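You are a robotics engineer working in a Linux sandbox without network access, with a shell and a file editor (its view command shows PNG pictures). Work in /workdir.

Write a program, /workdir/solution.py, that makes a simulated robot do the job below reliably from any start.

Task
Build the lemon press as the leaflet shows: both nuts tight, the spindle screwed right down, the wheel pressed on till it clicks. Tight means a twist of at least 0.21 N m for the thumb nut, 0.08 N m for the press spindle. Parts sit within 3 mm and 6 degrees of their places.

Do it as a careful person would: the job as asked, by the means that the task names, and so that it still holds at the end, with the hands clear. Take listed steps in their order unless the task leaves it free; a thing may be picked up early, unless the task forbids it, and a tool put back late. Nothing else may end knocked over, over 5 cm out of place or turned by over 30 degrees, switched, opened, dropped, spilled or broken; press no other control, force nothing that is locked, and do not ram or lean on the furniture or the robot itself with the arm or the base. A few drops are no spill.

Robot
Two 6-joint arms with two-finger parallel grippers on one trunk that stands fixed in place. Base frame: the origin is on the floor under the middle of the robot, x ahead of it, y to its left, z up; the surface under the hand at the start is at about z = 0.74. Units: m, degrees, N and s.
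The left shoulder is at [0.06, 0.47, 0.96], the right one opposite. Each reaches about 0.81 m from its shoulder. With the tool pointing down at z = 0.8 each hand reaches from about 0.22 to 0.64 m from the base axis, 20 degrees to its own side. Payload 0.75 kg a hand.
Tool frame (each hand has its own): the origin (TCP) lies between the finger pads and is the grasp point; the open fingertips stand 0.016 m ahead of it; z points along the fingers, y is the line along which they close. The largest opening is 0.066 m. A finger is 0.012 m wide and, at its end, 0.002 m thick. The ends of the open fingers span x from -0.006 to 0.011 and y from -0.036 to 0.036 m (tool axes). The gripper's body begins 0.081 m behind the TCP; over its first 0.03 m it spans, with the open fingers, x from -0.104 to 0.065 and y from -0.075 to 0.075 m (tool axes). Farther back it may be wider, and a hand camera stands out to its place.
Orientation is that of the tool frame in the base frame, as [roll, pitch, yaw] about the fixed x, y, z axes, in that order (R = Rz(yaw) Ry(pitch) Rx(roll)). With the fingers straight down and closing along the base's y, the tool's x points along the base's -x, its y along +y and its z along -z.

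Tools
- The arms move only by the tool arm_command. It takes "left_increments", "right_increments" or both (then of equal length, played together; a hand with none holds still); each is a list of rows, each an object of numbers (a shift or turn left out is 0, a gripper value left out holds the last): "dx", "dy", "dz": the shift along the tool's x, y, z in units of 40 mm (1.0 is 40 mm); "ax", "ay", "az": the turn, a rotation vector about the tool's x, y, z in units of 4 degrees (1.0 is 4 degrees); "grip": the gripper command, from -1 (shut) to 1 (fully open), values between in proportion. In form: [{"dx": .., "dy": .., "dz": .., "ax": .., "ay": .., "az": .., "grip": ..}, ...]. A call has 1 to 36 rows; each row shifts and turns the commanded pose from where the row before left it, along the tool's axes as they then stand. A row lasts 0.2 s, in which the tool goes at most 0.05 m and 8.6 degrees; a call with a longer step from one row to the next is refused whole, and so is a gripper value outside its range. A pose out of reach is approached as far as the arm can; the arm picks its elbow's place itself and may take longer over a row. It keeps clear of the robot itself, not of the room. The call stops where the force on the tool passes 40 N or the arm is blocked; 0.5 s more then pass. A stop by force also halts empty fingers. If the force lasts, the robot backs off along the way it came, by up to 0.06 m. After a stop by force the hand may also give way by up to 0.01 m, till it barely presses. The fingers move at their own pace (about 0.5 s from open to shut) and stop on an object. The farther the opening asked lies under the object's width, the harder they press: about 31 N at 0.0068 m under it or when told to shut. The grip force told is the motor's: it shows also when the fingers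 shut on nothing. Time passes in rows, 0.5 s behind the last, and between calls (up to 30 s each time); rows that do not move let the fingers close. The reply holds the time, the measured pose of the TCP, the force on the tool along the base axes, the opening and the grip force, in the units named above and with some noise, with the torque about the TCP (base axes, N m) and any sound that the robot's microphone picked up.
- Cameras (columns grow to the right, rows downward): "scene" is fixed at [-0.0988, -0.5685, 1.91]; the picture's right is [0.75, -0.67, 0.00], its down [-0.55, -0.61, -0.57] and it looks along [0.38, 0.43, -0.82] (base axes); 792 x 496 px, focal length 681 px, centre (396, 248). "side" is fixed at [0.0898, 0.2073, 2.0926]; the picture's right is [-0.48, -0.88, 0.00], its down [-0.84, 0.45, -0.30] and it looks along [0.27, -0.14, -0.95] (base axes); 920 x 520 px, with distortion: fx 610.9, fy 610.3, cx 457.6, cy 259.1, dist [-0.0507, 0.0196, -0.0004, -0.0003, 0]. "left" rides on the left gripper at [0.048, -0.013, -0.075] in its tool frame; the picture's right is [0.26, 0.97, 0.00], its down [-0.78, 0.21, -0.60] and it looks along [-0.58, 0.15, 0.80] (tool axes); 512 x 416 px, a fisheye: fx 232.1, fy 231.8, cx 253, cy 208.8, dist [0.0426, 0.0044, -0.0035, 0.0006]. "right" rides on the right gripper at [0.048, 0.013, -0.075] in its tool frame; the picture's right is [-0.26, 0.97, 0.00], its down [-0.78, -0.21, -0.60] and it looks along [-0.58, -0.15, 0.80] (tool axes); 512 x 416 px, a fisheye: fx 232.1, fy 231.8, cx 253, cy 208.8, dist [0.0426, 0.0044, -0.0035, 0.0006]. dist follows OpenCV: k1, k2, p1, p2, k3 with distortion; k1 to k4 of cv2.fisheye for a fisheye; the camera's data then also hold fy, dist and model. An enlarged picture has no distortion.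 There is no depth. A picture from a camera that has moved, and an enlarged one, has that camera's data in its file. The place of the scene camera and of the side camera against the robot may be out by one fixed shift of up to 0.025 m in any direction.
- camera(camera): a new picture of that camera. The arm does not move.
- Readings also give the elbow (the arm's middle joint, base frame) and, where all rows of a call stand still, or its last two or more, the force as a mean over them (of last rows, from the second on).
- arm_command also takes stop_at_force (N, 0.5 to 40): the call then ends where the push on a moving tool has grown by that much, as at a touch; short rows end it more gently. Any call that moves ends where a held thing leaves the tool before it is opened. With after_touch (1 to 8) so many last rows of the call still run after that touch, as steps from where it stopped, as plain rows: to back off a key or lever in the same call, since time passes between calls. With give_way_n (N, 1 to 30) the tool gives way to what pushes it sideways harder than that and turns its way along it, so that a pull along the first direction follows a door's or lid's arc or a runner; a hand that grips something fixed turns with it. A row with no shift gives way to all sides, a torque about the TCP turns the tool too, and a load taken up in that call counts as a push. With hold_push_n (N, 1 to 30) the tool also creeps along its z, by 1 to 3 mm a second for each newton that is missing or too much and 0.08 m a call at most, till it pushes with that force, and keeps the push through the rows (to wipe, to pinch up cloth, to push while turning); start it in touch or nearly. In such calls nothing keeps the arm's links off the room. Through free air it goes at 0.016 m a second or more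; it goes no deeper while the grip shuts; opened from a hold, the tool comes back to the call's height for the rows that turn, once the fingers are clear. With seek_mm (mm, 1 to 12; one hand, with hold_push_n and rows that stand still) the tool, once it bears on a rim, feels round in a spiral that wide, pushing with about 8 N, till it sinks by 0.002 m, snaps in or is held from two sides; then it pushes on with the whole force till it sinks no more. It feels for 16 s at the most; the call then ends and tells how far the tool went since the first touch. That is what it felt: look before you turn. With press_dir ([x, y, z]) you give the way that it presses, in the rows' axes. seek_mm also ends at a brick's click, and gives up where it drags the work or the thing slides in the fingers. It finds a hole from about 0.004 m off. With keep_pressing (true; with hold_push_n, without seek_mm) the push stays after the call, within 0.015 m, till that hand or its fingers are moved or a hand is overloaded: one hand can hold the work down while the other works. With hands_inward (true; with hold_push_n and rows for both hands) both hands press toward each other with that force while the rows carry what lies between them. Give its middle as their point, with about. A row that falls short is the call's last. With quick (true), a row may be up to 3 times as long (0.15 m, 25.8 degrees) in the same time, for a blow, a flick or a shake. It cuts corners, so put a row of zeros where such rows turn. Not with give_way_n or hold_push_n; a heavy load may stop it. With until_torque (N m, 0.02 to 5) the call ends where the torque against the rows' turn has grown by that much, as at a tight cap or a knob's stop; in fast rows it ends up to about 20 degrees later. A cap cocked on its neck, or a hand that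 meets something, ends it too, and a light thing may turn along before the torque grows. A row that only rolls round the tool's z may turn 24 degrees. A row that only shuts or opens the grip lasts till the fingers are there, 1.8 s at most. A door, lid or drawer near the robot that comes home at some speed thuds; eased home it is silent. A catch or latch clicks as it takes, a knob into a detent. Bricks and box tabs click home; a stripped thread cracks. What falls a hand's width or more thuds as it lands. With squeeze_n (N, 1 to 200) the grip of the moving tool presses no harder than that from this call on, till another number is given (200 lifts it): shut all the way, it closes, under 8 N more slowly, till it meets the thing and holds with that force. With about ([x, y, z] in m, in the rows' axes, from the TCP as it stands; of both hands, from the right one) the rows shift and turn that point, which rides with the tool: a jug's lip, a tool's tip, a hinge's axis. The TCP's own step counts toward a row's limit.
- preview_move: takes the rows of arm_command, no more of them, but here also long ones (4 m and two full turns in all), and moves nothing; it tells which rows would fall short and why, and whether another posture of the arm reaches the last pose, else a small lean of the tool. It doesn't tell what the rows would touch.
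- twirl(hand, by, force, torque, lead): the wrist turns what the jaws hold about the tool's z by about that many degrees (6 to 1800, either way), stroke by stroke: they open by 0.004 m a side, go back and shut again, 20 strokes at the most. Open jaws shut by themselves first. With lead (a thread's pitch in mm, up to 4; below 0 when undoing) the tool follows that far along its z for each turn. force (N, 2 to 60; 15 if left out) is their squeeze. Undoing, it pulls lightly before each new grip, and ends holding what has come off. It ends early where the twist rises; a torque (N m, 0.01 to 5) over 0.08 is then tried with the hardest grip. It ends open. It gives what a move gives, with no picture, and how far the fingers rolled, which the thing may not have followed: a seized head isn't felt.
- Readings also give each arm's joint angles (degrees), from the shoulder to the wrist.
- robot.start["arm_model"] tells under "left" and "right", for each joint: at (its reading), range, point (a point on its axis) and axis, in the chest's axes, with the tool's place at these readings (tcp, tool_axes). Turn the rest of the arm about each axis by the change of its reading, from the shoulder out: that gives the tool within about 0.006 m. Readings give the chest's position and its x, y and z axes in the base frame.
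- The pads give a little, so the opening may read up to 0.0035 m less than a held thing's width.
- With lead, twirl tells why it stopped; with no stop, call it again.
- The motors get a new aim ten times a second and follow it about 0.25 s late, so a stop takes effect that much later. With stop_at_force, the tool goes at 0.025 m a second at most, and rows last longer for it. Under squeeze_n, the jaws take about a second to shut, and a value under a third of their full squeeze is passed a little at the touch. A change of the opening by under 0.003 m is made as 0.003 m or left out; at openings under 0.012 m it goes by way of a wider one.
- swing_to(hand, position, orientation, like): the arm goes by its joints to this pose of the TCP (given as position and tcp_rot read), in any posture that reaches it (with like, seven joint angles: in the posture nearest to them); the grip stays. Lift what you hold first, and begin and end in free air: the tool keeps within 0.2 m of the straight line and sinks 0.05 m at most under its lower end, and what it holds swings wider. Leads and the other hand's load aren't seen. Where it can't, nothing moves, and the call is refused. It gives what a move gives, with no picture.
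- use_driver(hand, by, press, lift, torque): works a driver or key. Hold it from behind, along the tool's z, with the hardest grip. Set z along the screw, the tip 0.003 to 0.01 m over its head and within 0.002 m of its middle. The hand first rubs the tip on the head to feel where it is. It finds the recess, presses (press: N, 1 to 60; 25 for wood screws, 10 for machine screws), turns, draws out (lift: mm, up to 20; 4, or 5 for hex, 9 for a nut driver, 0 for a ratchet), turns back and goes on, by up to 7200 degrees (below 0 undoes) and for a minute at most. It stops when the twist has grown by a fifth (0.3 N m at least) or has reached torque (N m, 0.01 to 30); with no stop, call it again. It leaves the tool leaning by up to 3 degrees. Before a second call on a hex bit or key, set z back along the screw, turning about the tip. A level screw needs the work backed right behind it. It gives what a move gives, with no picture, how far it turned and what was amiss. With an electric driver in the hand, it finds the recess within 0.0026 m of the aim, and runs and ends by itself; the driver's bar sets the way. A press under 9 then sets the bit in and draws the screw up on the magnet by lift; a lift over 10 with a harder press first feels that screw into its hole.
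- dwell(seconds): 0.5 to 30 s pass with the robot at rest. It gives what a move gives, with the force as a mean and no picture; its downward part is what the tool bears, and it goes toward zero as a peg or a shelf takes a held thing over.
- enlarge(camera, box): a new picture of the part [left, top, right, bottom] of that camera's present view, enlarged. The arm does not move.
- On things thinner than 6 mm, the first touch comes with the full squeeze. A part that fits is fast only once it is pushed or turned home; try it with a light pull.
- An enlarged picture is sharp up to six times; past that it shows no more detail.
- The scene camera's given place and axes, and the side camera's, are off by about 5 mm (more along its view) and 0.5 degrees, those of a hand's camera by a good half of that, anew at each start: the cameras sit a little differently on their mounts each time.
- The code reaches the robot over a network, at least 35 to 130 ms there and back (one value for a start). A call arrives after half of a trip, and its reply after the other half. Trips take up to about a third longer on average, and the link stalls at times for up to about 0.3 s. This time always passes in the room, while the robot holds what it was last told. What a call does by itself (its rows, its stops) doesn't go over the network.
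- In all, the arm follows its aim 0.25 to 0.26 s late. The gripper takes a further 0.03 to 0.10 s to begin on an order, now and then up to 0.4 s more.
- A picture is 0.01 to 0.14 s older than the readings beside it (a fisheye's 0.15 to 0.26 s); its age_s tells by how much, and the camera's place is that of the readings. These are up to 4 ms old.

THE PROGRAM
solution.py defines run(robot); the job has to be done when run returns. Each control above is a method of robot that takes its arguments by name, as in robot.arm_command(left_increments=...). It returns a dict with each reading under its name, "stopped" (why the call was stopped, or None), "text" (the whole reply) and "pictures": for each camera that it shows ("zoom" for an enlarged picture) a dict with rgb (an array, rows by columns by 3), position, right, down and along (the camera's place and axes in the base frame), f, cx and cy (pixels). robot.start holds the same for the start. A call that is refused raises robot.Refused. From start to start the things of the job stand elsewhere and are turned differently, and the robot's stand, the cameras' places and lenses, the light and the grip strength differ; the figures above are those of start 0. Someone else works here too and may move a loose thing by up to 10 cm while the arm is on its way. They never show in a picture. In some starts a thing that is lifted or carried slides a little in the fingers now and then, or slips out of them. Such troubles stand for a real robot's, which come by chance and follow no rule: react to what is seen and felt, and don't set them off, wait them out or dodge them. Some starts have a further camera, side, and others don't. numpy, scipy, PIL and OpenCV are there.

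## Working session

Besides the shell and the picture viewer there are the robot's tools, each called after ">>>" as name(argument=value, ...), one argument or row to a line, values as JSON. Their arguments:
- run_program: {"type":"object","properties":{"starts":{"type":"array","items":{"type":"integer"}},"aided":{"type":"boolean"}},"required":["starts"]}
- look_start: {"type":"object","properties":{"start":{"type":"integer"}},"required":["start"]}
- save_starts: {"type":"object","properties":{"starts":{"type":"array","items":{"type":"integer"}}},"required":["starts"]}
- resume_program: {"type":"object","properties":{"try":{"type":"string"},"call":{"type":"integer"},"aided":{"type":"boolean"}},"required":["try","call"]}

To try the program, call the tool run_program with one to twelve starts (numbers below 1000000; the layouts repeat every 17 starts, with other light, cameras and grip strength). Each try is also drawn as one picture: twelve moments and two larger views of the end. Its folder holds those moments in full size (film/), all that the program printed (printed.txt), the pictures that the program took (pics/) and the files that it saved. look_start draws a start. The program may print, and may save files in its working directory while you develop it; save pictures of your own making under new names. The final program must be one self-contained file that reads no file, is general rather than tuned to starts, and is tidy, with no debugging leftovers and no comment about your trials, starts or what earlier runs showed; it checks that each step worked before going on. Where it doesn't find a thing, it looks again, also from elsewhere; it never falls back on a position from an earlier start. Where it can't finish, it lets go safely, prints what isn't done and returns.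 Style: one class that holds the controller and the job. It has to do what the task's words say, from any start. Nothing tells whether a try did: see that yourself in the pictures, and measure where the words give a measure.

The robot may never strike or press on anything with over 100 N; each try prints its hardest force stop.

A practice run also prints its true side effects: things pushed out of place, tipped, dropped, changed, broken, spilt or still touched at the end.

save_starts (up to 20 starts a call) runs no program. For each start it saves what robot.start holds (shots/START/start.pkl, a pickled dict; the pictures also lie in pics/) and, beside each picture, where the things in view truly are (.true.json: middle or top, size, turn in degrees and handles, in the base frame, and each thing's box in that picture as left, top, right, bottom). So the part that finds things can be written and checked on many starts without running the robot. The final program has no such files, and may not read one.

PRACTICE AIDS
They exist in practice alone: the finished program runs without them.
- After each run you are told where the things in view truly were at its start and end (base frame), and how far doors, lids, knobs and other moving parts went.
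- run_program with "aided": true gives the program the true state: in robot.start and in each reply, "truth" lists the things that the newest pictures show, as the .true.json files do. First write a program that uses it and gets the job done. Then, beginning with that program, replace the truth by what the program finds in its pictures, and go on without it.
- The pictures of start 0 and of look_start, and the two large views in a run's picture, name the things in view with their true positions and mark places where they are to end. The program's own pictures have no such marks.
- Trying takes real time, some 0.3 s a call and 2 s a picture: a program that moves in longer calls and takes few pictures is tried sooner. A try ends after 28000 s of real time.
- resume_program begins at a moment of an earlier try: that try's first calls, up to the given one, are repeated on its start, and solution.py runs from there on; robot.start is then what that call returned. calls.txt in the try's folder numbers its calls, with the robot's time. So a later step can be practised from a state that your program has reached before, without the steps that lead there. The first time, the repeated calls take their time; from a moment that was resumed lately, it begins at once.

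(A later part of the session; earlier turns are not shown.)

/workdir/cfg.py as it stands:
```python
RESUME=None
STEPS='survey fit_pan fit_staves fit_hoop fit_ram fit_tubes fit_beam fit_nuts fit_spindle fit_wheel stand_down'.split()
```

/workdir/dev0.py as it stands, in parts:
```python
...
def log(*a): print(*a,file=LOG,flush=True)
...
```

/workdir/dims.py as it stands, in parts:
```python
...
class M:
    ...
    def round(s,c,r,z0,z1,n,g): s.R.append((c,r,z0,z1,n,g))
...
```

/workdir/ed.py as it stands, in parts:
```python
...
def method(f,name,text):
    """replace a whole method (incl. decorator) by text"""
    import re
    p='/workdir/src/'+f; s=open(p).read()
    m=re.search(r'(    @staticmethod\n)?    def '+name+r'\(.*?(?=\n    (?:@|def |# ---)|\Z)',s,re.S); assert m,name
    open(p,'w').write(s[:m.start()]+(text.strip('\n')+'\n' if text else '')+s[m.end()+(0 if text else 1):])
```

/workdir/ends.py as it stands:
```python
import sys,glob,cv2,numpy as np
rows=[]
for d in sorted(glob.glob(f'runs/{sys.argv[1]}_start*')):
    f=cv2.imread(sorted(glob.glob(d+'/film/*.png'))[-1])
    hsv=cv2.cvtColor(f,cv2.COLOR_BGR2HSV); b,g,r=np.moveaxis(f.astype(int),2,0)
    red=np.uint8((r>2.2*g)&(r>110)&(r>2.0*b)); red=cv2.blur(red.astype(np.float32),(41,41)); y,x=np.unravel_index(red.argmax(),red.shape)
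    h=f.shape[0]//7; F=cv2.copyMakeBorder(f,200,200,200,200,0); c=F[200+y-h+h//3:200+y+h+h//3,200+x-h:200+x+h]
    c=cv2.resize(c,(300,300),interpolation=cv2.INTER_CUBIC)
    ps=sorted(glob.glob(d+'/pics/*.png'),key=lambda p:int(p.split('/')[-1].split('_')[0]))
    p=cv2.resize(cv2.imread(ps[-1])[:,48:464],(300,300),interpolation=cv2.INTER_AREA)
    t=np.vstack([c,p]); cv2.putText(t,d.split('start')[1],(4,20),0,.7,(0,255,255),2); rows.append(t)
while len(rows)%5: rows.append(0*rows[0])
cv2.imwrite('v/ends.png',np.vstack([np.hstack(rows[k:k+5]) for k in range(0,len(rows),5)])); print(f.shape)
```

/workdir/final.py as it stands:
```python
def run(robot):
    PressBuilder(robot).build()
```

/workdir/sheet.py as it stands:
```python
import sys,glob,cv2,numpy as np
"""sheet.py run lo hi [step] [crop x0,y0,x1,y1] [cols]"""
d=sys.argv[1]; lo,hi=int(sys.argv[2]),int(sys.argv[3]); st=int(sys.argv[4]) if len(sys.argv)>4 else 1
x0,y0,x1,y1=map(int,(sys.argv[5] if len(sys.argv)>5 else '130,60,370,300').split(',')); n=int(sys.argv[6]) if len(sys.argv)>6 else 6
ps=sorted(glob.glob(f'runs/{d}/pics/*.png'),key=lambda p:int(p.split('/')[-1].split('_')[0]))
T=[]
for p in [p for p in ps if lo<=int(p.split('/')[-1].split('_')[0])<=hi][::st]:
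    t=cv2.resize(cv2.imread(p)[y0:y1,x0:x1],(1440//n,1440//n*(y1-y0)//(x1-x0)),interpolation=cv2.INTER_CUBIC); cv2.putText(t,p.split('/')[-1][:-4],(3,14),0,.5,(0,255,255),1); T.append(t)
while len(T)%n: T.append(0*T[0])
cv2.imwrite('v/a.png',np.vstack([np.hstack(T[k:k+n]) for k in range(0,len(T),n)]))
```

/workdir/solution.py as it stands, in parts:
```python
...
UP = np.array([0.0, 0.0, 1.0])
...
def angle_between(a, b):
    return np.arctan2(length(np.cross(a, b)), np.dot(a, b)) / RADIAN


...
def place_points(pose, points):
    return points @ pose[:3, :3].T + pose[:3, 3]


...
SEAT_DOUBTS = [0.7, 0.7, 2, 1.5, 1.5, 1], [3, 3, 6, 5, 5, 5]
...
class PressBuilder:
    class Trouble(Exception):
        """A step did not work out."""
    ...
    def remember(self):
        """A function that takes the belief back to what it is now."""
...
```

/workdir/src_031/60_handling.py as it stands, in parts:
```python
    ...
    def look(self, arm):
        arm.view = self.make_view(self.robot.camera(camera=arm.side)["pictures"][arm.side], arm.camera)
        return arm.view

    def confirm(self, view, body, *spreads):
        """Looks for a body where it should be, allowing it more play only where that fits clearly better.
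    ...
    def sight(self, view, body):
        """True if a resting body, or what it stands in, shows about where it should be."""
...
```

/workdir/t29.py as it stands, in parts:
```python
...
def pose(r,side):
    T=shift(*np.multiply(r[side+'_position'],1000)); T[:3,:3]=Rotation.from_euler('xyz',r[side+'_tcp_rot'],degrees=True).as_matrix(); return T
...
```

View /workdir/v/a.png

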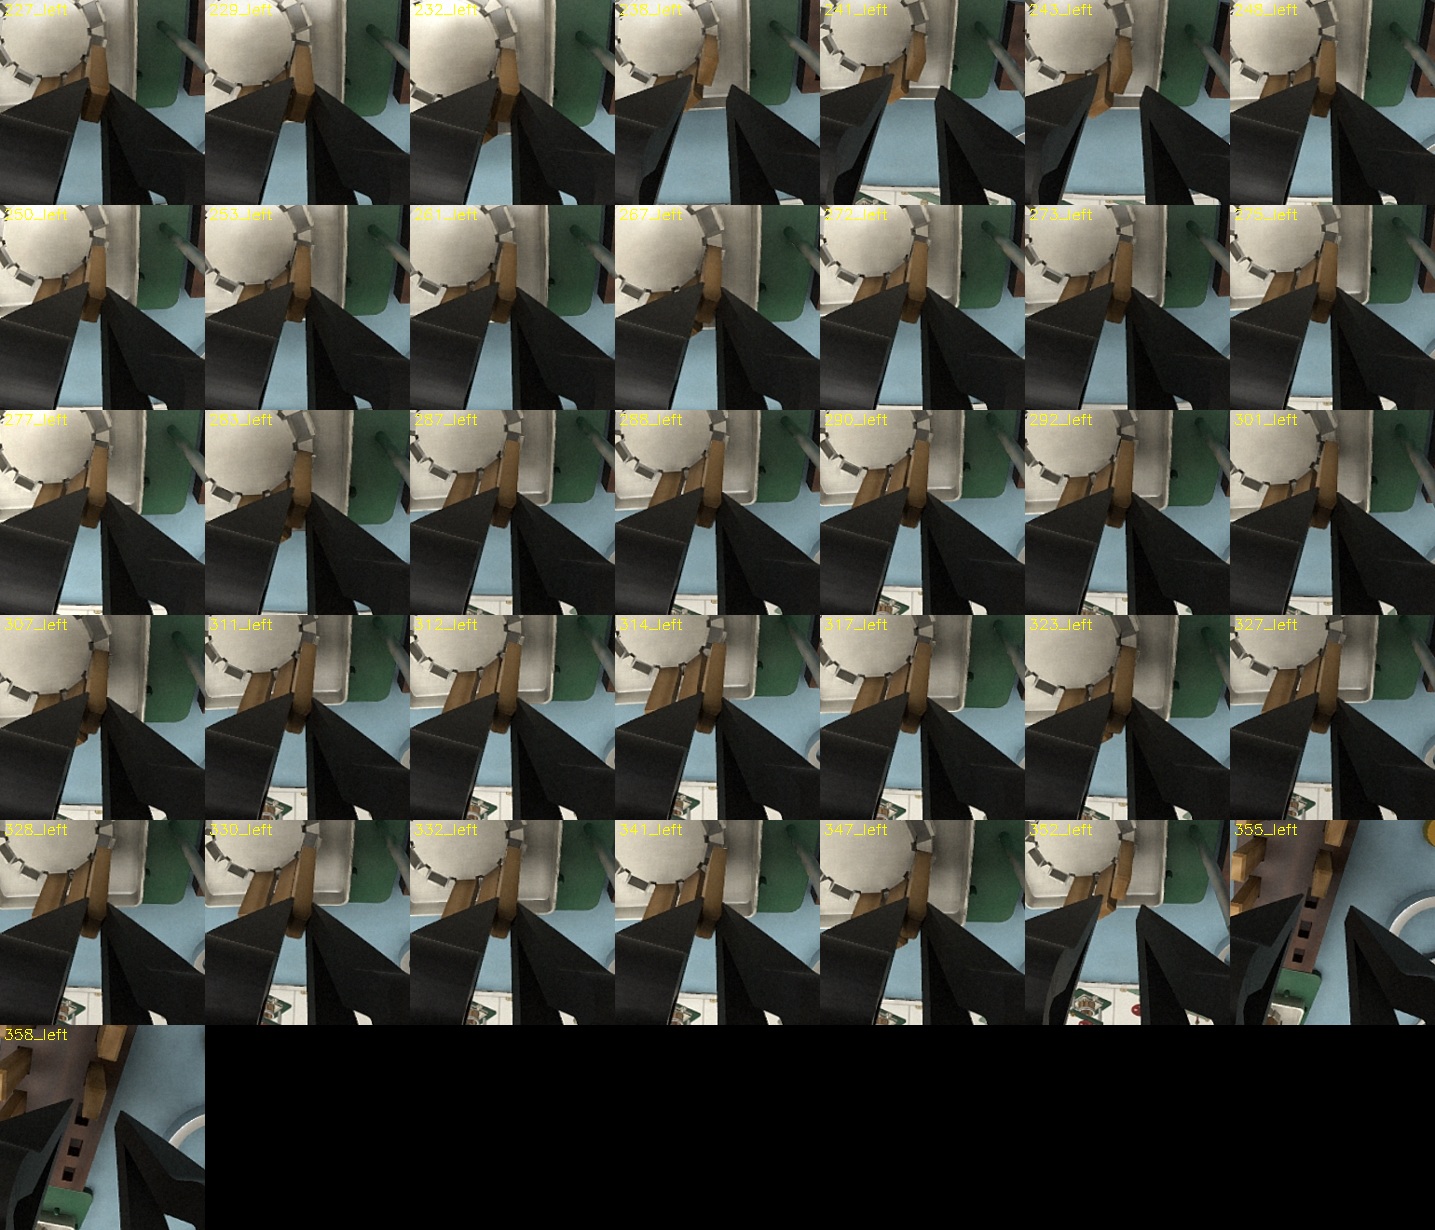

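```bash
cd /workdir && for d in runs/02[69]_* runs/02[01]_*; do awk -v d=$(basename $d) '/> pick [LR] stave/{k++} /TROUBLE/&&/stave/{print d,k,$0}' $d/log.txt | cut -c1-150 | uniq -c; done; python3 sheet.py 031_start124 246 318 1 150,80,370,300 8 && cp v/a.png v/b.png && python3 sheet.py 031_start121 246 282 1 150,80,370,300 8 && python3 -c "
import cv2,numpy as np
cv2.imwrite('v/a.png',np.vstack([cv2.imread('v/b.png'),cv2.imread('v/a.png')]))"
```

```text
      1 029_start111 3   TROUBLE check_seat the stave is not seated
      1 020_start32 7  TROUBLE put_in the stave does not go in
      1 020_start38 3  TROUBLE put_in the stave sticks on its way in
      1 020_start38 3   TROUBLE check_seat the stave is not seated
      1 021_start63 6  TROUBLE put_in the stave is not in the fingers as it should be
      1 021_start63 7  TROUBLE put_in the stave is not in the fingers as it should be
```

View /workdir/v/a.png

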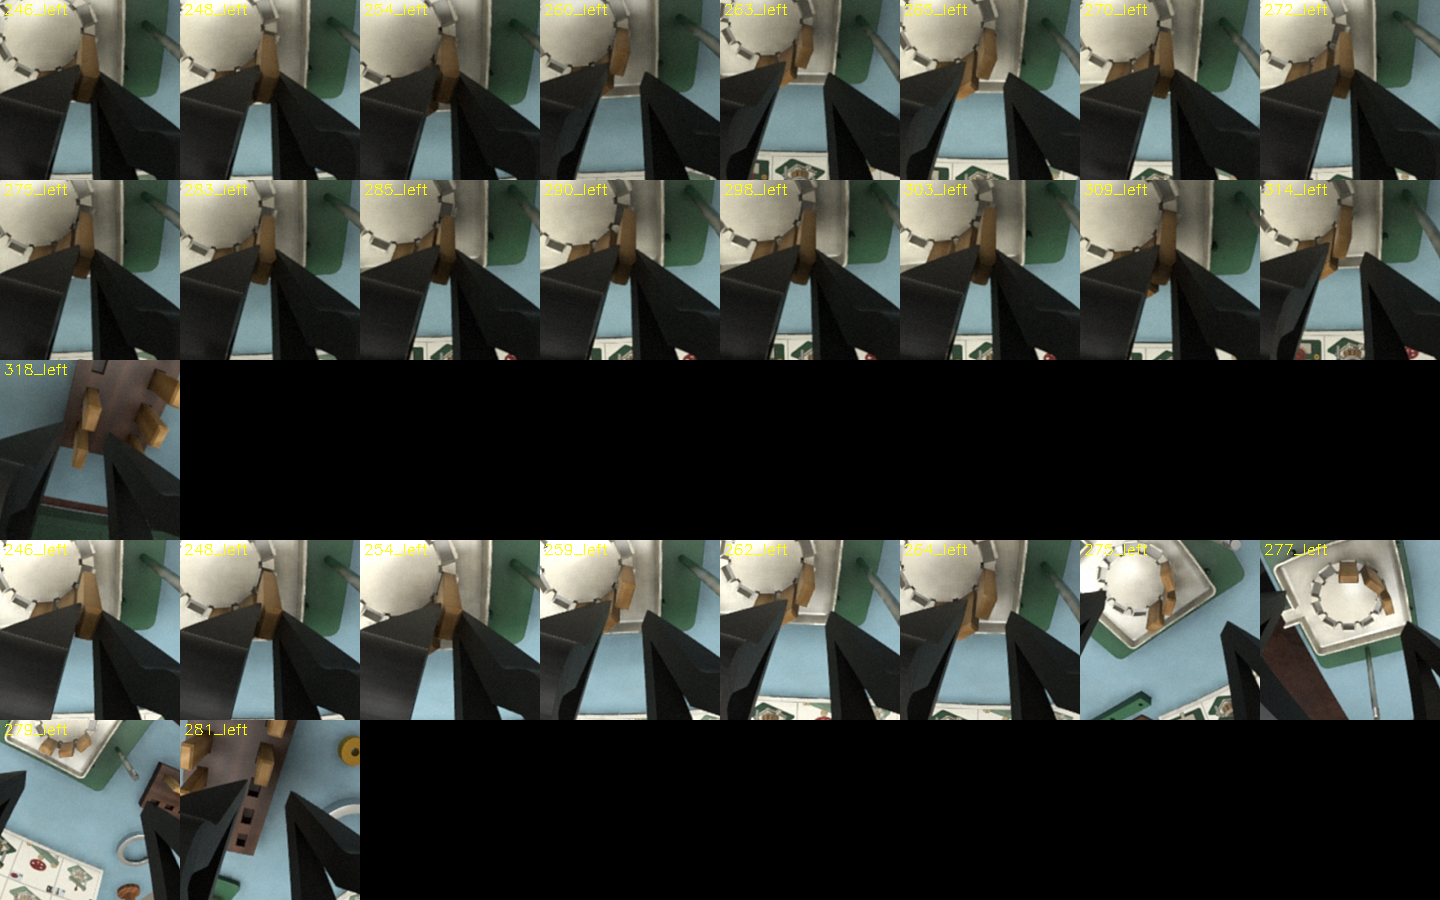

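```bash
cd /workdir; grep -n -B14 -A42 "stave is not seated" runs/029_start111/log.txt | cut -c1-190; cat t77.py
```

```text
218-[194 t334]> put_in L . [ -38.1   12.4    3.  -108.     0.     0. ]
219- [194 t334]> line_up L . [ -38.1   12.4    3.  -108.     0.     0. ] (0,0)
220-  [196] confirm stave -> True [ 0.6  0.1  0.   0.3 -1.1  0.4] [0.8, [0.93, 0.92, 0.0]] 
221-  [196] confirm base -> True [-0.1 -0.3 -0.  -0.  -0.  -0. ] [0.97, [0.78, 0.84, 0.55]] 
222-  [196] confirm pan -> True [-0.1  0.1  0.1  0.  -0.  -0. ] [0.79, [0.76, 0.8, 0.05]] 
223-  [199] settle L -> None miss [ 1.   0.  -2.8] n3 
224- [200] lower L -> -0.99 miss [-1.1  0.2 -1. ] n1 
225- [201] confirm stave -> True [-0.   0.  -0.1  0.1 -0.1  0.1] [0.86, [0.93, 0.9, 0.0]] 
226- [203] lower L -> 1.72 miss [ 0.2 -1.1  1.7] n2 
227- [204] set_grip L ->  open 18.8 f 0.0 
228- [205 t348]> check_seat L stave .
229-  [206] confirm base -> True [ 0.1  0.1  0.2  0.  -0.  -0. ] [0.97, [0.86, 0.83, 0.66]] 
230-  [206] confirm pan -> True [-0.   0.1  0.1  0.  -0.  -0. ] [0.79, [0.85, 0.79, 0.09]] 
231-  [206] confirm stave -> True [ 2.6  1.3 10.6 -1.6  4.4  3.4] [0.65, [1.0, 0.93, 0.0], 0.78, [1.0, 0.92, 0.0]] 
232:  TROUBLE check_seat the stave is not seated
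233-[206] plan stave -> <left cost 0.42 tilt 5/0 carry>  
234-[206 t348]> pick L stave .
235- [206 t348]> close_in L stave .
236-  [208] travel L -> None miss [-0.1  0.6 -2.5] n2 
237-  [209] confirm base -> True [-0.   0.1  0.   0.   0.   0. ] [0.97, [0.91, 0.84, 0.66]] 
238-  [209] confirm stave -> True [-0.1  0.1 -0.4 -0.   0.  -0.1] [0.61, [1.0, 0.91, 0.0]] 
239-  [211] confirm base -> True [ 0.4  0.1 -0.   0.  -0.  -0.1] [0.98, [0.83, 0.86, 0.6]] 
240-  [211] confirm stave -> True [-0.1  0.  -0.7 -0.   0.  -0.1] [0.62, [1.0, 0.91, 0.0]] 
241-  [211] settle L -> None miss [-0.6  0.6  1.8] n0 
242-  [212] settle L -> None miss [-0.7  0.8  0.2] n0 
243-  [213] set_grip L ->  open 7.9 f 33.4 
244- [215] confirm stave -> True [ 0.4  0.7 -3.   0.7 -1.3  0.6] [0.78, [0.87, 0.91, 0.17]] 
245-[215] plan stave -> <left cost 0.17 tilt 4/1 carry>  
246-[216] travel L -> None miss [ 0.3  0.2 -1. ] n1 
247-[217] confirm stave -> True [-1.4 -0.1 -3.7 -0.1 -1.7  0.3] [0.72, [0.9, 0.92, 0.16], 0.85, 0.85, [0.9, 0.91, 0.17]] cpu0.6
248-[217] confirm base -> True [-0.1  0.3  0.3  0.  -0.  -0. ] [0.97, [0.85, 0.85, 0.63]] 
249-[217] confirm pan -> True [-0.1 -0.1  0.  -0.  -0.  -0. ] [0.83, [0.82, 0.81, 0.02]] 
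250-[217 t361]> put_in L . [ -38.1   12.4    3.  -108.     0.     0. ]
251- [217 t361]> line_up L . [ -38.1   12.4    3.  -108.     0.     0. ] (0,0)
252-  [219] confirm stave -> True [-0.3 -0.1 -0.3 -0.2 -0.2  0.1] [0.85, [0.88, 0.92, 0.11]] 
253-  [219] confirm base -> True [-0.   0.   0.1  0.   0.   0. ] [0.97, [0.8, 0.81, 0.57]] 
254-  [219] confirm pan -> True [-0.  -0.1  0.1 -0.  -0.  -0. ] [0.84, [0.77, 0.79, 0.05]] 
255-  [220] settle L -> None miss [ 0.1 -0.6  1.8] n1 
256- [221] lower L -> -1.06 miss [-0.5 -0.1 -1.1] n1 
257- [222] confirm stave -> True [ 0.2  0.2 -0.   0.5 -0.3  0.3] [0.79, [0.88, 0.92, 0.0]] 
258- [224] lower L -> 3.75 miss [-0.6 -2.2  3.8] n2 
259- [225] set_grip L ->  open 18.8 f 0.1 
260- [226 t373]> check_seat L stave .
261-  [227] confirm base -> True [ 0.1 -0.1  0.  -0.   0.  -0. ] [0.95, [0.91, 0.82, 0.66]] 
262-  [227] confirm pan -> True [-0.  -0.   0.1  0.  -0.   0. ] [0.8, [0.89, 0.77, 0.09]] 
263-  [227] confirm stave -> True [ 0.   0.1 -0.1  0.5 -0.2 -0.1] [0.7, [1.0, 0.91, 0.0], 0.7] 
264-  [227] confirm stave -> True [-0.   0.1 -0.   0.2 -0.  -0. ] [0.71, [1.0, 0.91, 0.0]] 
265-[227] plan stave -> <left cost 0.69 tilt 0/0 carry>  
266-[227 t373]> pick L stave .
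267- [227 t373]> close_in L stave .
268-  [229] travel L -> None miss [1.8 0.7 2.6] n2 
269-  [230] confirm rack -> True [-0.1 -0.3  0.1 -0.   0.  -0.1] [0.85, [0.78, 0.8, 0.27]] 
270-  [230] confirm stave -> True [-0.1  0.  -0.1  0.1 -0.  -0.7] [0.83, [1.0, 0.92, 0.0]] 
271-  [232] confirm rack -> True [-0.2 -0.   0.1 -0.   0.   0.1] [0.88, [0.72, 0.8, 0.16]] 
272-  [232] confirm stave -> True [ 0.  -0.  -0.  -0.   0.  -0.1] [0.83, [1.0, 0.92, 0.0]] 
273-  [232] settle L -> None miss [1.3 0.2 2.2] n0 
274-  [235] settle L -> None miss [-0.4  0.4 -1.1] n2 
# margins of the vision checks, mined from the logs
import glob,re,numpy as np,collections,ast,sys
np.set_printoptions(precision=2,suppress=True,linewidth=200)
D=collections.defaultdict(list)
for d in sorted(sum((glob.glob(f'runs/{p}_start*') for p in sys.argv[1:]),[])):
    L=open(d+'/log.txt').read().split('\n'); ctx=None; held=None
    for i,l in enumerate(L):
        m=re.search(r'> (\w+) [LR] (\w+)?',l)
        if m and '->' not in l: ctx=(m.group(1),m.group(2)); first=set()
        m=re.search(r'confirm (\w+) -> (\w+) \[(.*?)\] (\[.*\])',l)
        if m and ctx:
            k=m.group(1); tw=np.array(m.group(3).split(),float); o=ast.literal_eval(m.group(4))
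            sh=max([x for x in o if not isinstance(x,list)],default=0); col=max([x[1] for x in o if isinstance(x,list)],default=np.nan)
            if ctx[0]=='check_seat' and ctx[1]==k and k not in first: first.add(k); D['seat',k].append((np.linalg.norm(tw[:3]),np.linalg.norm(tw[3:]),sh,col,m.group(2)=='True',d[5:]))
            elif ctx[0]=='close_in' and ctx[1]==k: D['close',k].append((np.linalg.norm(tw[:3]),np.linalg.norm(tw[3:]),sh,col,m.group(2)=='True',d[5:]))
            elif ctx[0]=='line_up': D['line',k].append((np.linalg.norm(tw[:3]),np.linalg.norm(tw[3:]),sh,col,m.group(2)=='True',d[5:]))
for k in sorted(D):
    a=np.array([x[:5] for x in D[k]],float); ok=a[:,4]>0
    print(k,len(a),'fail',int((~ok).sum()),'move',np.percentile(a[ok,0],[50,90,99,100]).round(1),'turn',np.percentile(a[ok,1],[90,100]).round(1),'share',np.percentile(a[ok,2],[0,2,10,50]),'col',np.nanpercentile(a[ok,3],[0,2,10,50]))
```

```bash
cd /workdir && cat replay.py; cat dev0.py; ls runs/029_start111 | head -30
```

```text
# replay a run with its own solution.py on recorded replies; dump the state at each find() after the survey into cases/
import sys,pickle,glob,re,os,numpy as np,cv2,types
run=sys.argv[1]; call=int(sys.argv[2]); D=f'/workdir/runs/{run}'
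src=open(D+'/solution.py').read(); src=src[:src.index('import pickle, time, traceback')]
m=types.ModuleType('old'); sys.modules['old']=m; exec(src,m.__dict__)
rec=pickle.load(open(D+'/rec.pkl','rb'))
steps='survey fit_pan fit_staves fit_hoop fit_ram fit_tubes fit_beam fit_nuts fit_spindle fit_wheel stand_down'.split()
k,name,f=max((int(x.group(2)),x.group(1),f) for f in glob.glob(D+'/after_*') for x in [re.search(r'after_(\w+)_(\d+).pkl',f)] if int(x.group(2))<=call)
class Stop(Exception): pass
class R:
    Refused=KeyError
    def __getattr__(s,n):
        def g(**a):
            global k; k+=1
            if k>=len(rec) or k>end: raise Stop
            r=dict(rec[k]); assert r['call']==n,(k,n,r['call']); r['pictures']={c:dict(p,rgb=cv2.imdecode(p['rgb'],1)) for c,p in r['pictures'].items()}; return r
        return g
end=int(sys.argv[3])
b=m.PressBuilder.__new__(m.PressBuilder); b.__dict__.update(pickle.load(open(f,'rb'))); b.robot=R()
def sa(s,body,*a):
    if body.kind not in ("nut","spindle","pan"): raise Stop
    return _sa(s,body,*a)
_sa=m.PressBuilder.set_aside
find=m.PressBuilder.find
def f2(s,body,views,restings):
    r=s.robot; s.robot=None
    for v in views+[a.view for a in s.arms.values()]: v.slopes={}; v.colours={}
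    allv=list({id(v):v for v in views+[a.view for a in s.arms.values()]}.values()); keep=[v.image for v in allv]
    for v in allv: v.image=None
    pickle.dump((s.__dict__,body,views,restings),open(f'/workdir/cases/{run}_{body.kind}_{k}.pkl','wb')); s.robot=r
    for v,i in zip(allv,keep): v.image=i
    x=find(s,body,views,restings); print(k,body.kind,x,s.where(body)[:3,3].round(),flush=True); return x
m.PressBuilder.find=f2
try:
    for n in steps[steps.index(name)+1:]: getattr(b,n)()
except (Stop,m.PressBuilder.Trouble,AssertionError) as e: print('end',k,repr(e))
import pickle, time, traceback
class Spy:
    """records every call"""
    def __init__(s,robot): s._r=robot; s.start=robot.start; s.Refused=robot.Refused; s.rec=[]; s.f=open('png.bin','w+b'); s.tag='start'; s.keep('start',{},robot.start); s.t=0
    def keep(s,name,k,r):
        d={a:v for a,v in r.items() if a!='pictures'}; d['call']=name; d['args']=k; d['tag']=s.tag
        d['pictures']={c:dict(p,rgb=s.f.write(cv2.imencode('.png',p['rgb'])[1].tobytes())) for c,p in r.get('pictures',{}).items()}; s.rec.append(d); s.t=r.get('time_s',getattr(s,'t',0))
    def __getattr__(s,name):
        def f(**k):
            r=getattr(s._r,name)(**k); s.keep(name,k,r); return r
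        return f
    def save(s):
        import os,resource; print('peak MB',resource.getrusage(resource.RUSAGE_SELF).ru_maxrss//1024); s.f.seek(0)
        for d in s.rec:
            for p in d['pictures'].values(): p['rgb']=np.frombuffer(s.f.read(p['rgb']),np.uint8)
        pickle.dump(s.rec,open('rec.pkl','wb')); os.remove('png.bin')
LOG=open('log.txt','w') if __name__!='offline' else None
def log(*a): print(*a,file=LOG,flush=True)
np.set_printoptions(precision=2,suppress=True,linewidth=200)
after_fit_beam_553.pkl
after_fit_hoop_440.pkl
after_fit_nuts_784.pkl
after_fit_pan_131.pkl
after_fit_ram_470.pkl
after_fit_spindle_914.pkl
after_fit_staves_416.pkl
after_fit_tubes_529.pkl
after_fit_wheel_951.pkl
after_stand_down_953.pkl
after_survey_32.pkl
calls.txt
film
film.png
log.txt
pics
printed.txt
rec.pkl
solution.py
```

```bash
cd /workdir && for d in runs/019_* runs/02[01469]_*; do [ -f $d/log.txt ] && grep -H "is not seated\|not where it was put" $d/log.txt | cut -c6-100; done | sort | uniq -c; 
python3 - <<'EOF'
import subprocess,cv2,numpy as np
out=[]
for a in (['031_start128','978','1100'],['031_start127','1000','1100'],['031_start122','915','950'],['031_start126','439','492'],):
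    subprocess.run(['python3','sheet.py',*a,'1','110,50,400,340','9']); im=cv2.imread('v/a.png'); cv2.putText(im,a[0][-3:],(4,150),0,.8,(0,255,0),2); out.append(im)
cv2.imwrite('v/a.png',np.vstack(out))
EOF
```

```text
      1 020_start33/log.txt:  TROUBLE check_seat the ram is not where it was put
      1 020_start38/log.txt:  TROUBLE check_seat the stave is not seated
      1 026_start105/log.txt:    raise self.Trouble(f"the {body.kind} is not seated")
      9 026_start105/log.txt:  TROUBLE check_seat the wheel is not seated
      1 026_start105/log.txt:<run_path>.PressBuilder.Trouble: the wheel is not seated
      1 029_start111/log.txt:  TROUBLE check_seat the stave is not seated
```

View /workdir/v/a.png

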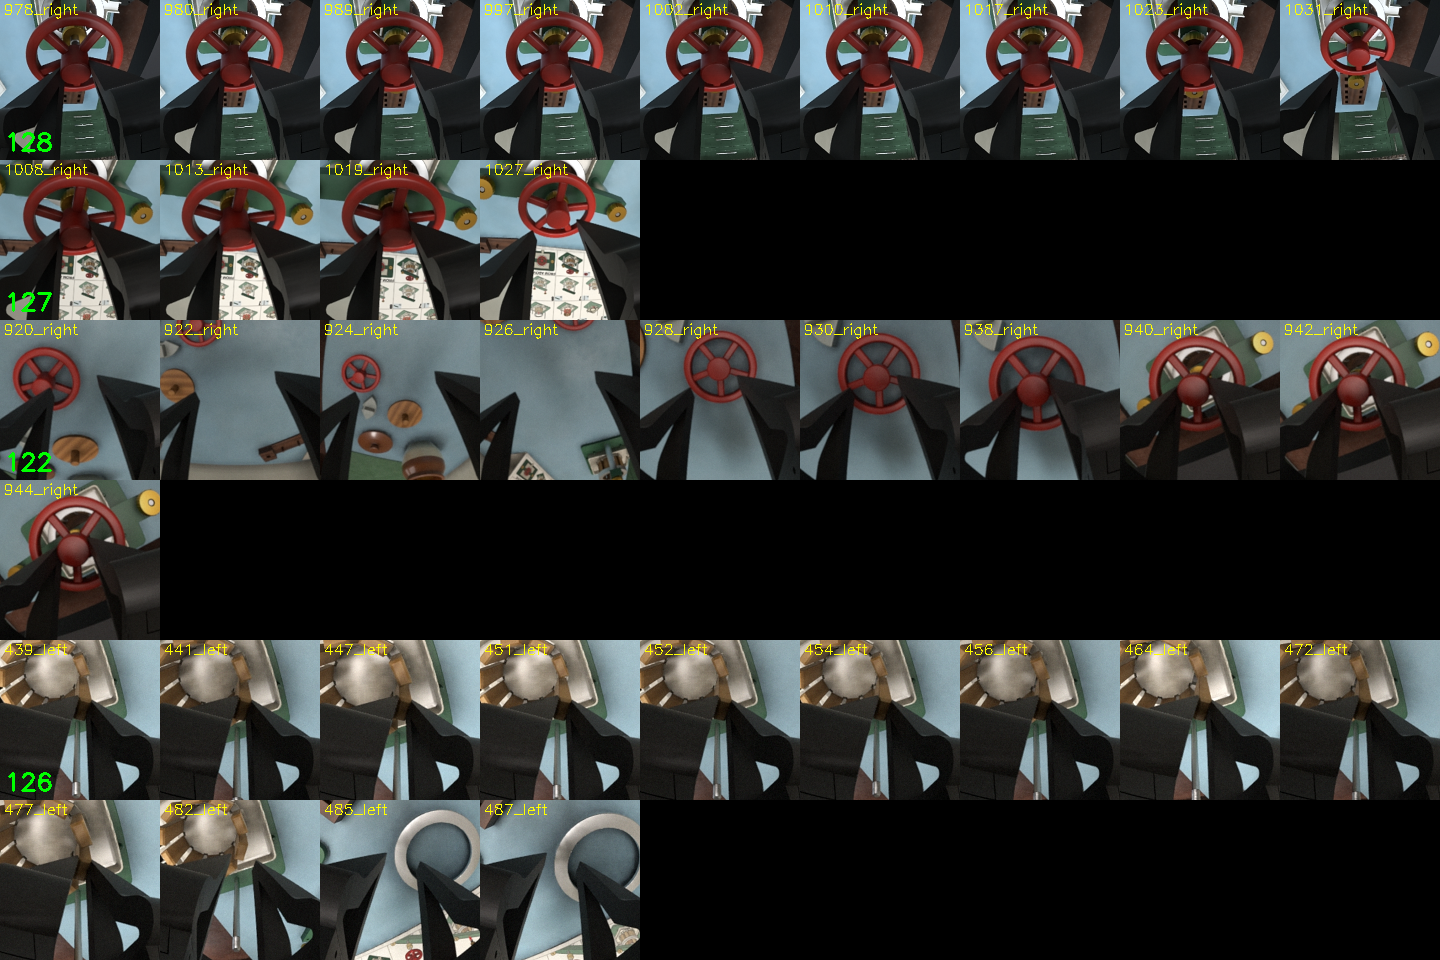

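```bash
cd /workdir && cat runs/0{19,2[0-9]}_*/printed.txt | grep EXC | sed 's/EXC [a-z_]* //' | cut -c1-70 | sort | uniq -c | sort -rn | awk '{print}' | grep -v "Trouble(\|Missing(" ; echo "--- pecks per part in 026/029"; for d in runs/026_* runs/029_*; do awk '/> pick [LR]/{if(k)print k,n; k=$5;n=0} /> line_up/{n++} END{print k,n}' $d/log.txt; done | sort | uniq -c | awk '{printf "%s:%s x%s  ",$2,$3,$1} END{print ""}'; python3 t77.py 026 029 | cut -c1-170; cat drops.py | head -40
```

```text
--- pecks per part in 026/029
beam:0 x1  beam:1 x16  beam:2 x4  hoop:1 x20  nut:0 x4  nut:1 x76  nut:2 x2  pan:0 x2  pan:1 x20  pan:2 x1  ram:0 x1  ram:1 x20  spindle:0 x20  spindle:1 x28  stave:1 x191  stave:2 x6  stave:3 x1  stave:4 x3  tube:0 x2  tube:1 x39  tube:2 x1  wheel:1 x21  wheel:2 x4  wheel:5 x2  
('close', 'base') 162 fail 0 move [0.9 2.2 5.2 8.7] turn [0.4 1.2] share [0.66 0.73 0.77 0.83] col [0.73 0.77 0.79 0.83]
('close', 'beam') 83 fail 0 move [0.3 0.8 1.5 2.2] turn [1.  2.4] share [0.76 0.9  0.96 0.99] col [0.81 0.83 0.86 0.89]
('close', 'hoop') 80 fail 0 move [0.5 1.7 3.1 3.6] turn [0.9 1.6] share [0.76 0.77 0.8  0.89] col [0.71 0.75 0.8  0.88]
('close', 'nut') 327 fail 12 move [0.5 1.3 2.9 3.7] turn [0.6 1.6] share [0.75 0.8  0.85 0.92] col [0.77 0.8  0.83 0.89]
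('close', 'pan') 92 fail 2 move [0.5 1.1 4.4 6.6] turn [0.7 1.8] share [0.75 0.77 0.8  0.9 ] col [0.5  0.54 0.59 0.67]
('close', 'ram') 83 fail 0 move [0.5 1.7 2.3 2.4] turn [0.6 1.2] share [0.74 0.78 0.82 0.88] col [0.69 0.74 0.78 0.85]
('close', 'spindle') 192 fail 1 move [0.5 1.3 3.4 8. ] turn [ 1.2 17.1] share [0.68 0.72 0.76 0.85] col [0.71 0.74 0.79 0.85]
('close', 'stave') 804 fail 0 move [0.2 0.4 1.  4. ] turn [0.8 4.1] share [0.57 0.67 0.74 0.87] col [0.71 0.8  0.84 0.9 ]
('close', 'tube') 170 fail 0 move [0.3 0.9 2.  2.1] turn [0.6 1.4] share [0.75 0.84 0.86 0.93] col [0.57 0.6  0.64 0.73]
('close', 'wheel') 108 fail 0 move [0.3 1.4 2.2 2.5] turn [0.7 1.5] share [0.76 0.78 0.8  0.86] col [0.65 0.69 0.72 0.78]
('line', 'base') 915 fail 6 move [0.5 0.9 2.  5.2] turn [0.1 1.6] share [0.67 0.74 0.81 0.9 ] col [0.27 0.5  0.64 0.75]
('line', 'beam') 162 fail 6 move [ 0.1  0.4  0.8 10.3] turn [0.2 6.2] share [0.56 0.7  0.78 0.91] col [0.46 0.53 0.59 0.77]
('line', 'hoop') 60 fail 0 move [0.1 0.2 0.3 0.3] turn [0.3 0.5] share [0.79 0.81 0.85 0.91] col [0.83 0.83 0.84 0.87]
('line', 'nut') 460 fail 0 move [0.9 1.2 1.5 2. ] turn [0.3 1.1] share [0.78 0.83 0.89 0.95] col [0.68 0.74 0.77 0.88]
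('line', 'pan') 371 fail 19 move [0.2 0.4 1.3 2.7] turn [0.1 1.8] share [0.55 0.6  0.73 0.85] col [0.27 0.5  0.56 0.69]
('line', 'ram') 40 fail 0 move [0.2 0.9 1.2 1.2] turn [1.3 1.9] share [0.76 0.76 0.78 0.83] col [0.68 0.7  0.74 0.78]
('line', 'spindle') 272 fail 26 move [1.  1.7 3.4 8.2] turn [0.4 7.4] share [0.56 0.62 0.75 0.86] col [0.39 0.46 0.72 0.77]
('line', 'stave') 420 fail 0 move [0.2 0.7 1.3 3. ] turn [1.2 5.7] share [0.75 0.78 0.82 0.89] col [0.76 0.8  0.83 0.89]
('line', 'tube') 136 fail 54 move [0.1 0.2 0.9 1.7] turn [0.3 2.6] share [0.8  0.83 0.9  0.95] col [0.52 0.57 0.61 0.85]
('line', 'wheel') 68 fail 0 move [0.  0.2 0.7 0.9] turn [ 0.4 10.8] share [0.79 0.8  0.82 0.88] col [0.63 0.64 0.67 0.73]
('seat', 'beam') 19 fail 0 move [1.  1.2 1.3 1.3] turn [1.  1.1] share [0.89 0.9  0.92 0.94] col [0.82 0.83 0.85 0.87]
('seat', 'hoop') 20 fail 0 move [1.1 2.1 2.5 2.6] turn [1.3 1.9] share [0.78 0.78 0.79 0.83] col [0.85 0.85 0.85 0.9 ]
('seat', 'nut') 40 fail 0 move [1.5 2.4 3.8 4.1] turn [0.2 0.4] share [0.81 0.83 0.85 0.89] col [0.89 0.89 0.9  0.91]
('seat', 'pan') 21 fail 0 move [1.  1.2 1.4 1.4] turn [0.4 0.7] share [0.8  0.8  0.81 0.86] col [0.62 0.62 0.66 0.72]
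('seat', 'ram') 20 fail 0 move [1.6 2.4 2.8 2.9] turn [1.5 2.1] share [0.68 0.71 0.78 0.88] col [0.47 0.5  0.54 0.65]
('seat', 'spindle') 8 fail 0 move [1.4 3.1 5.4 5.7] turn [2.5 4.2] share [0.72 0.73 0.76 0.87] col [0.85 0.85 0.86 0.87]
('seat', 'stave') 201 fail 0 move [ 0.6  1.1  1.3 11. ] turn [1.1 5.8] share [0.6  0.64 0.7  0.77] col [0.8  0.86 0.88 0.92]
('seat', 'tube') 40 fail 0 move [0.6 1.1 1.5 1.5] turn [0.7 0.9] share [0.69 0.77 0.81 0.88] col [0.53 0.55 0.56 0.64]
('seat', 'wheel') 27 fail 0 move [0.8 3.2 3.4 3.4] turn [0.6 2.1] share [0.78 0.79 0.8  0.84] col [0.7  0.71 0.72 0.76]
# dev only: opens the fingers in mid-carry, to practise recovery
import zlib
_travel=PressBuilder.travel; _get=Spy.__getattr__; PLAN={}
def spy_get(s,name):
    f=_get(s,name)
    if name!='arm_command' or not s.__dict__.get('inject'): return f
    def g(**k):
        side,row,opening=s.inject; s.inject=None; rows=[dict(r) for r in k[side+'_increments']]
        row=min(row,len(rows)-1); rows=(rows+[{'dx':0.}]*3)[:row+3]
        rows[row]['grip']=min(1,2*opening/WIDEST-1); rows[row+2]['grip']=-1.; log('INJECT row',row,'of',len(k[side+'_increments']))
        r=f(**{side+'_increments':rows}); r['stopped']='injected drop'; s.rec[-1]['stopped']=r['stopped']; return r
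    return g
Spy.__getattr__=spy_get
def travel(s,arm,goal,opening=None):
    if not PLAN:
        rng=PLAN['rng']=np.random.default_rng(zlib.crc32(str(s.robot.start['left_force']+s.robot.start['right_position']).encode()))
        for kind in rng.choice(DROP_KINDS,DROPS,replace=False): PLAN[str(kind)]=[int(rng.integers(dict(stave=10,tube=2,spindle=2,nut=3).get(kind,1)))]
        log('DROPS',PLAN); PLAN['n']={}
    if arm.held and getattr(arm,'fresh',0):
        arm.fresh=0; kind=arm.held.kind; n=PLAN['n'][kind]=PLAN['n'].get(kind,-1)+1
        if n in PLAN.get(kind,()):
            rng=PLAN['rng']; s.renew_aim(arm); s.robot.inject=(arm.side,int(rng.integers(2,6) if rng.random()<.7 else rng.integers(2,16)),arm.opening+9); log('DROP',kind)
    return _travel(s,arm,goal,opening)
PressBuilder.travel=travel
_pick=PressBuilder.pick
def pick(s,arm,*a): _pick(s,arm,*a); arm.fresh=1
PressBuilder.pick=pick
DROP_KINDS=['stave','tube','nut','hoop','ram','beam','spindle','wheel']; DROPS=4
```

```bash
cd /workdir && python3 - <<'EOF'
from ed import *
method('60_handling.py','check_seat','''
    def check_seat(self, arm, body, goal):
        """Raises Trouble unless the body shows in its seat. As one view may mislead, it is then looked for from other sides."""
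        view = self.look(arm)
        for mark in goal.marks:
            self.confirm(view, mark)
        recall = self.remember()
        if not (self.confirm(view, body, *SEAT_DOUBTS) and self.seated(body, goal) if goal.parent else self.sight(view, body)):
            self.lost = body
            raise self.Trouble(f"the {body.kind} is not where it was put")
        if goal.parent:
            recall()
            self.confirm(view, body)
''')
EOF
cat > second.py <<'EOF'
# dev only: doubts some seats on purpose, to practise the second look
_check=PressBuilder.check_seat; DOUBTED=[]
def check_seat(s,arm,body,goal):
    _check(s,arm,body,goal)
    if goal.parent and not any(body is b for b in DOUBTED) and (body.kind!='stave' or any(body is s.staves[k] for k in (2,9))):
        DOUBTED.append(body); s.lost=body; log('DOUBT',body.kind); raise s.Trouble('doubted on purpose')
PressBuilder.check_seat=check_seat
_seated=PressBuilder.seated
def seated(body,goal):
    r=_seated(body,goal)
    if DOUBTED and body is DOUBTED[-1] and body.parent is goal.parent: log('SEATED',body.kind,r,(place_points(body.pose,body.shape.middle)-place_points(goal.seat,body.shape.middle)).round(1),round(min(angle_between(body.pose[:3,2],s*UP) for s in (1,-1)),1))
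    return r
PressBuilder.seated=staticmethod(seated)
DROPS=1
EOF
python3 build.py dev0.py dev1.py drops.py second.py cfg.py && python3 -c "import ast;ast.parse(open('solution.py').read())" && grep -n -A14 "def check_seat(self" solution.py
```

```text
1794:    def check_seat(self, arm, body, goal):
1795-        """Raises Trouble unless the body shows in its seat. As one view may mislead, it is then looked for from other sides."""
1796-        view = self.look(arm)
1797-        for mark in goal.marks:
1798-            self.confirm(view, mark)
1799-        recall = self.remember()
1800-        if not (self.confirm(view, body, *SEAT_DOUBTS) and self.seated(body, goal) if goal.parent else self.sight(view, body)):
1801-            self.lost = body
1802-            raise self.Trouble(f"the {body.kind} is not where it was put")
1803-        if goal.parent:
1804-            recall()
1805-            self.confirm(view, body)
1806-
1807-    @staticmethod
1808-    def goal_for(body, parent, seat, **details):
```

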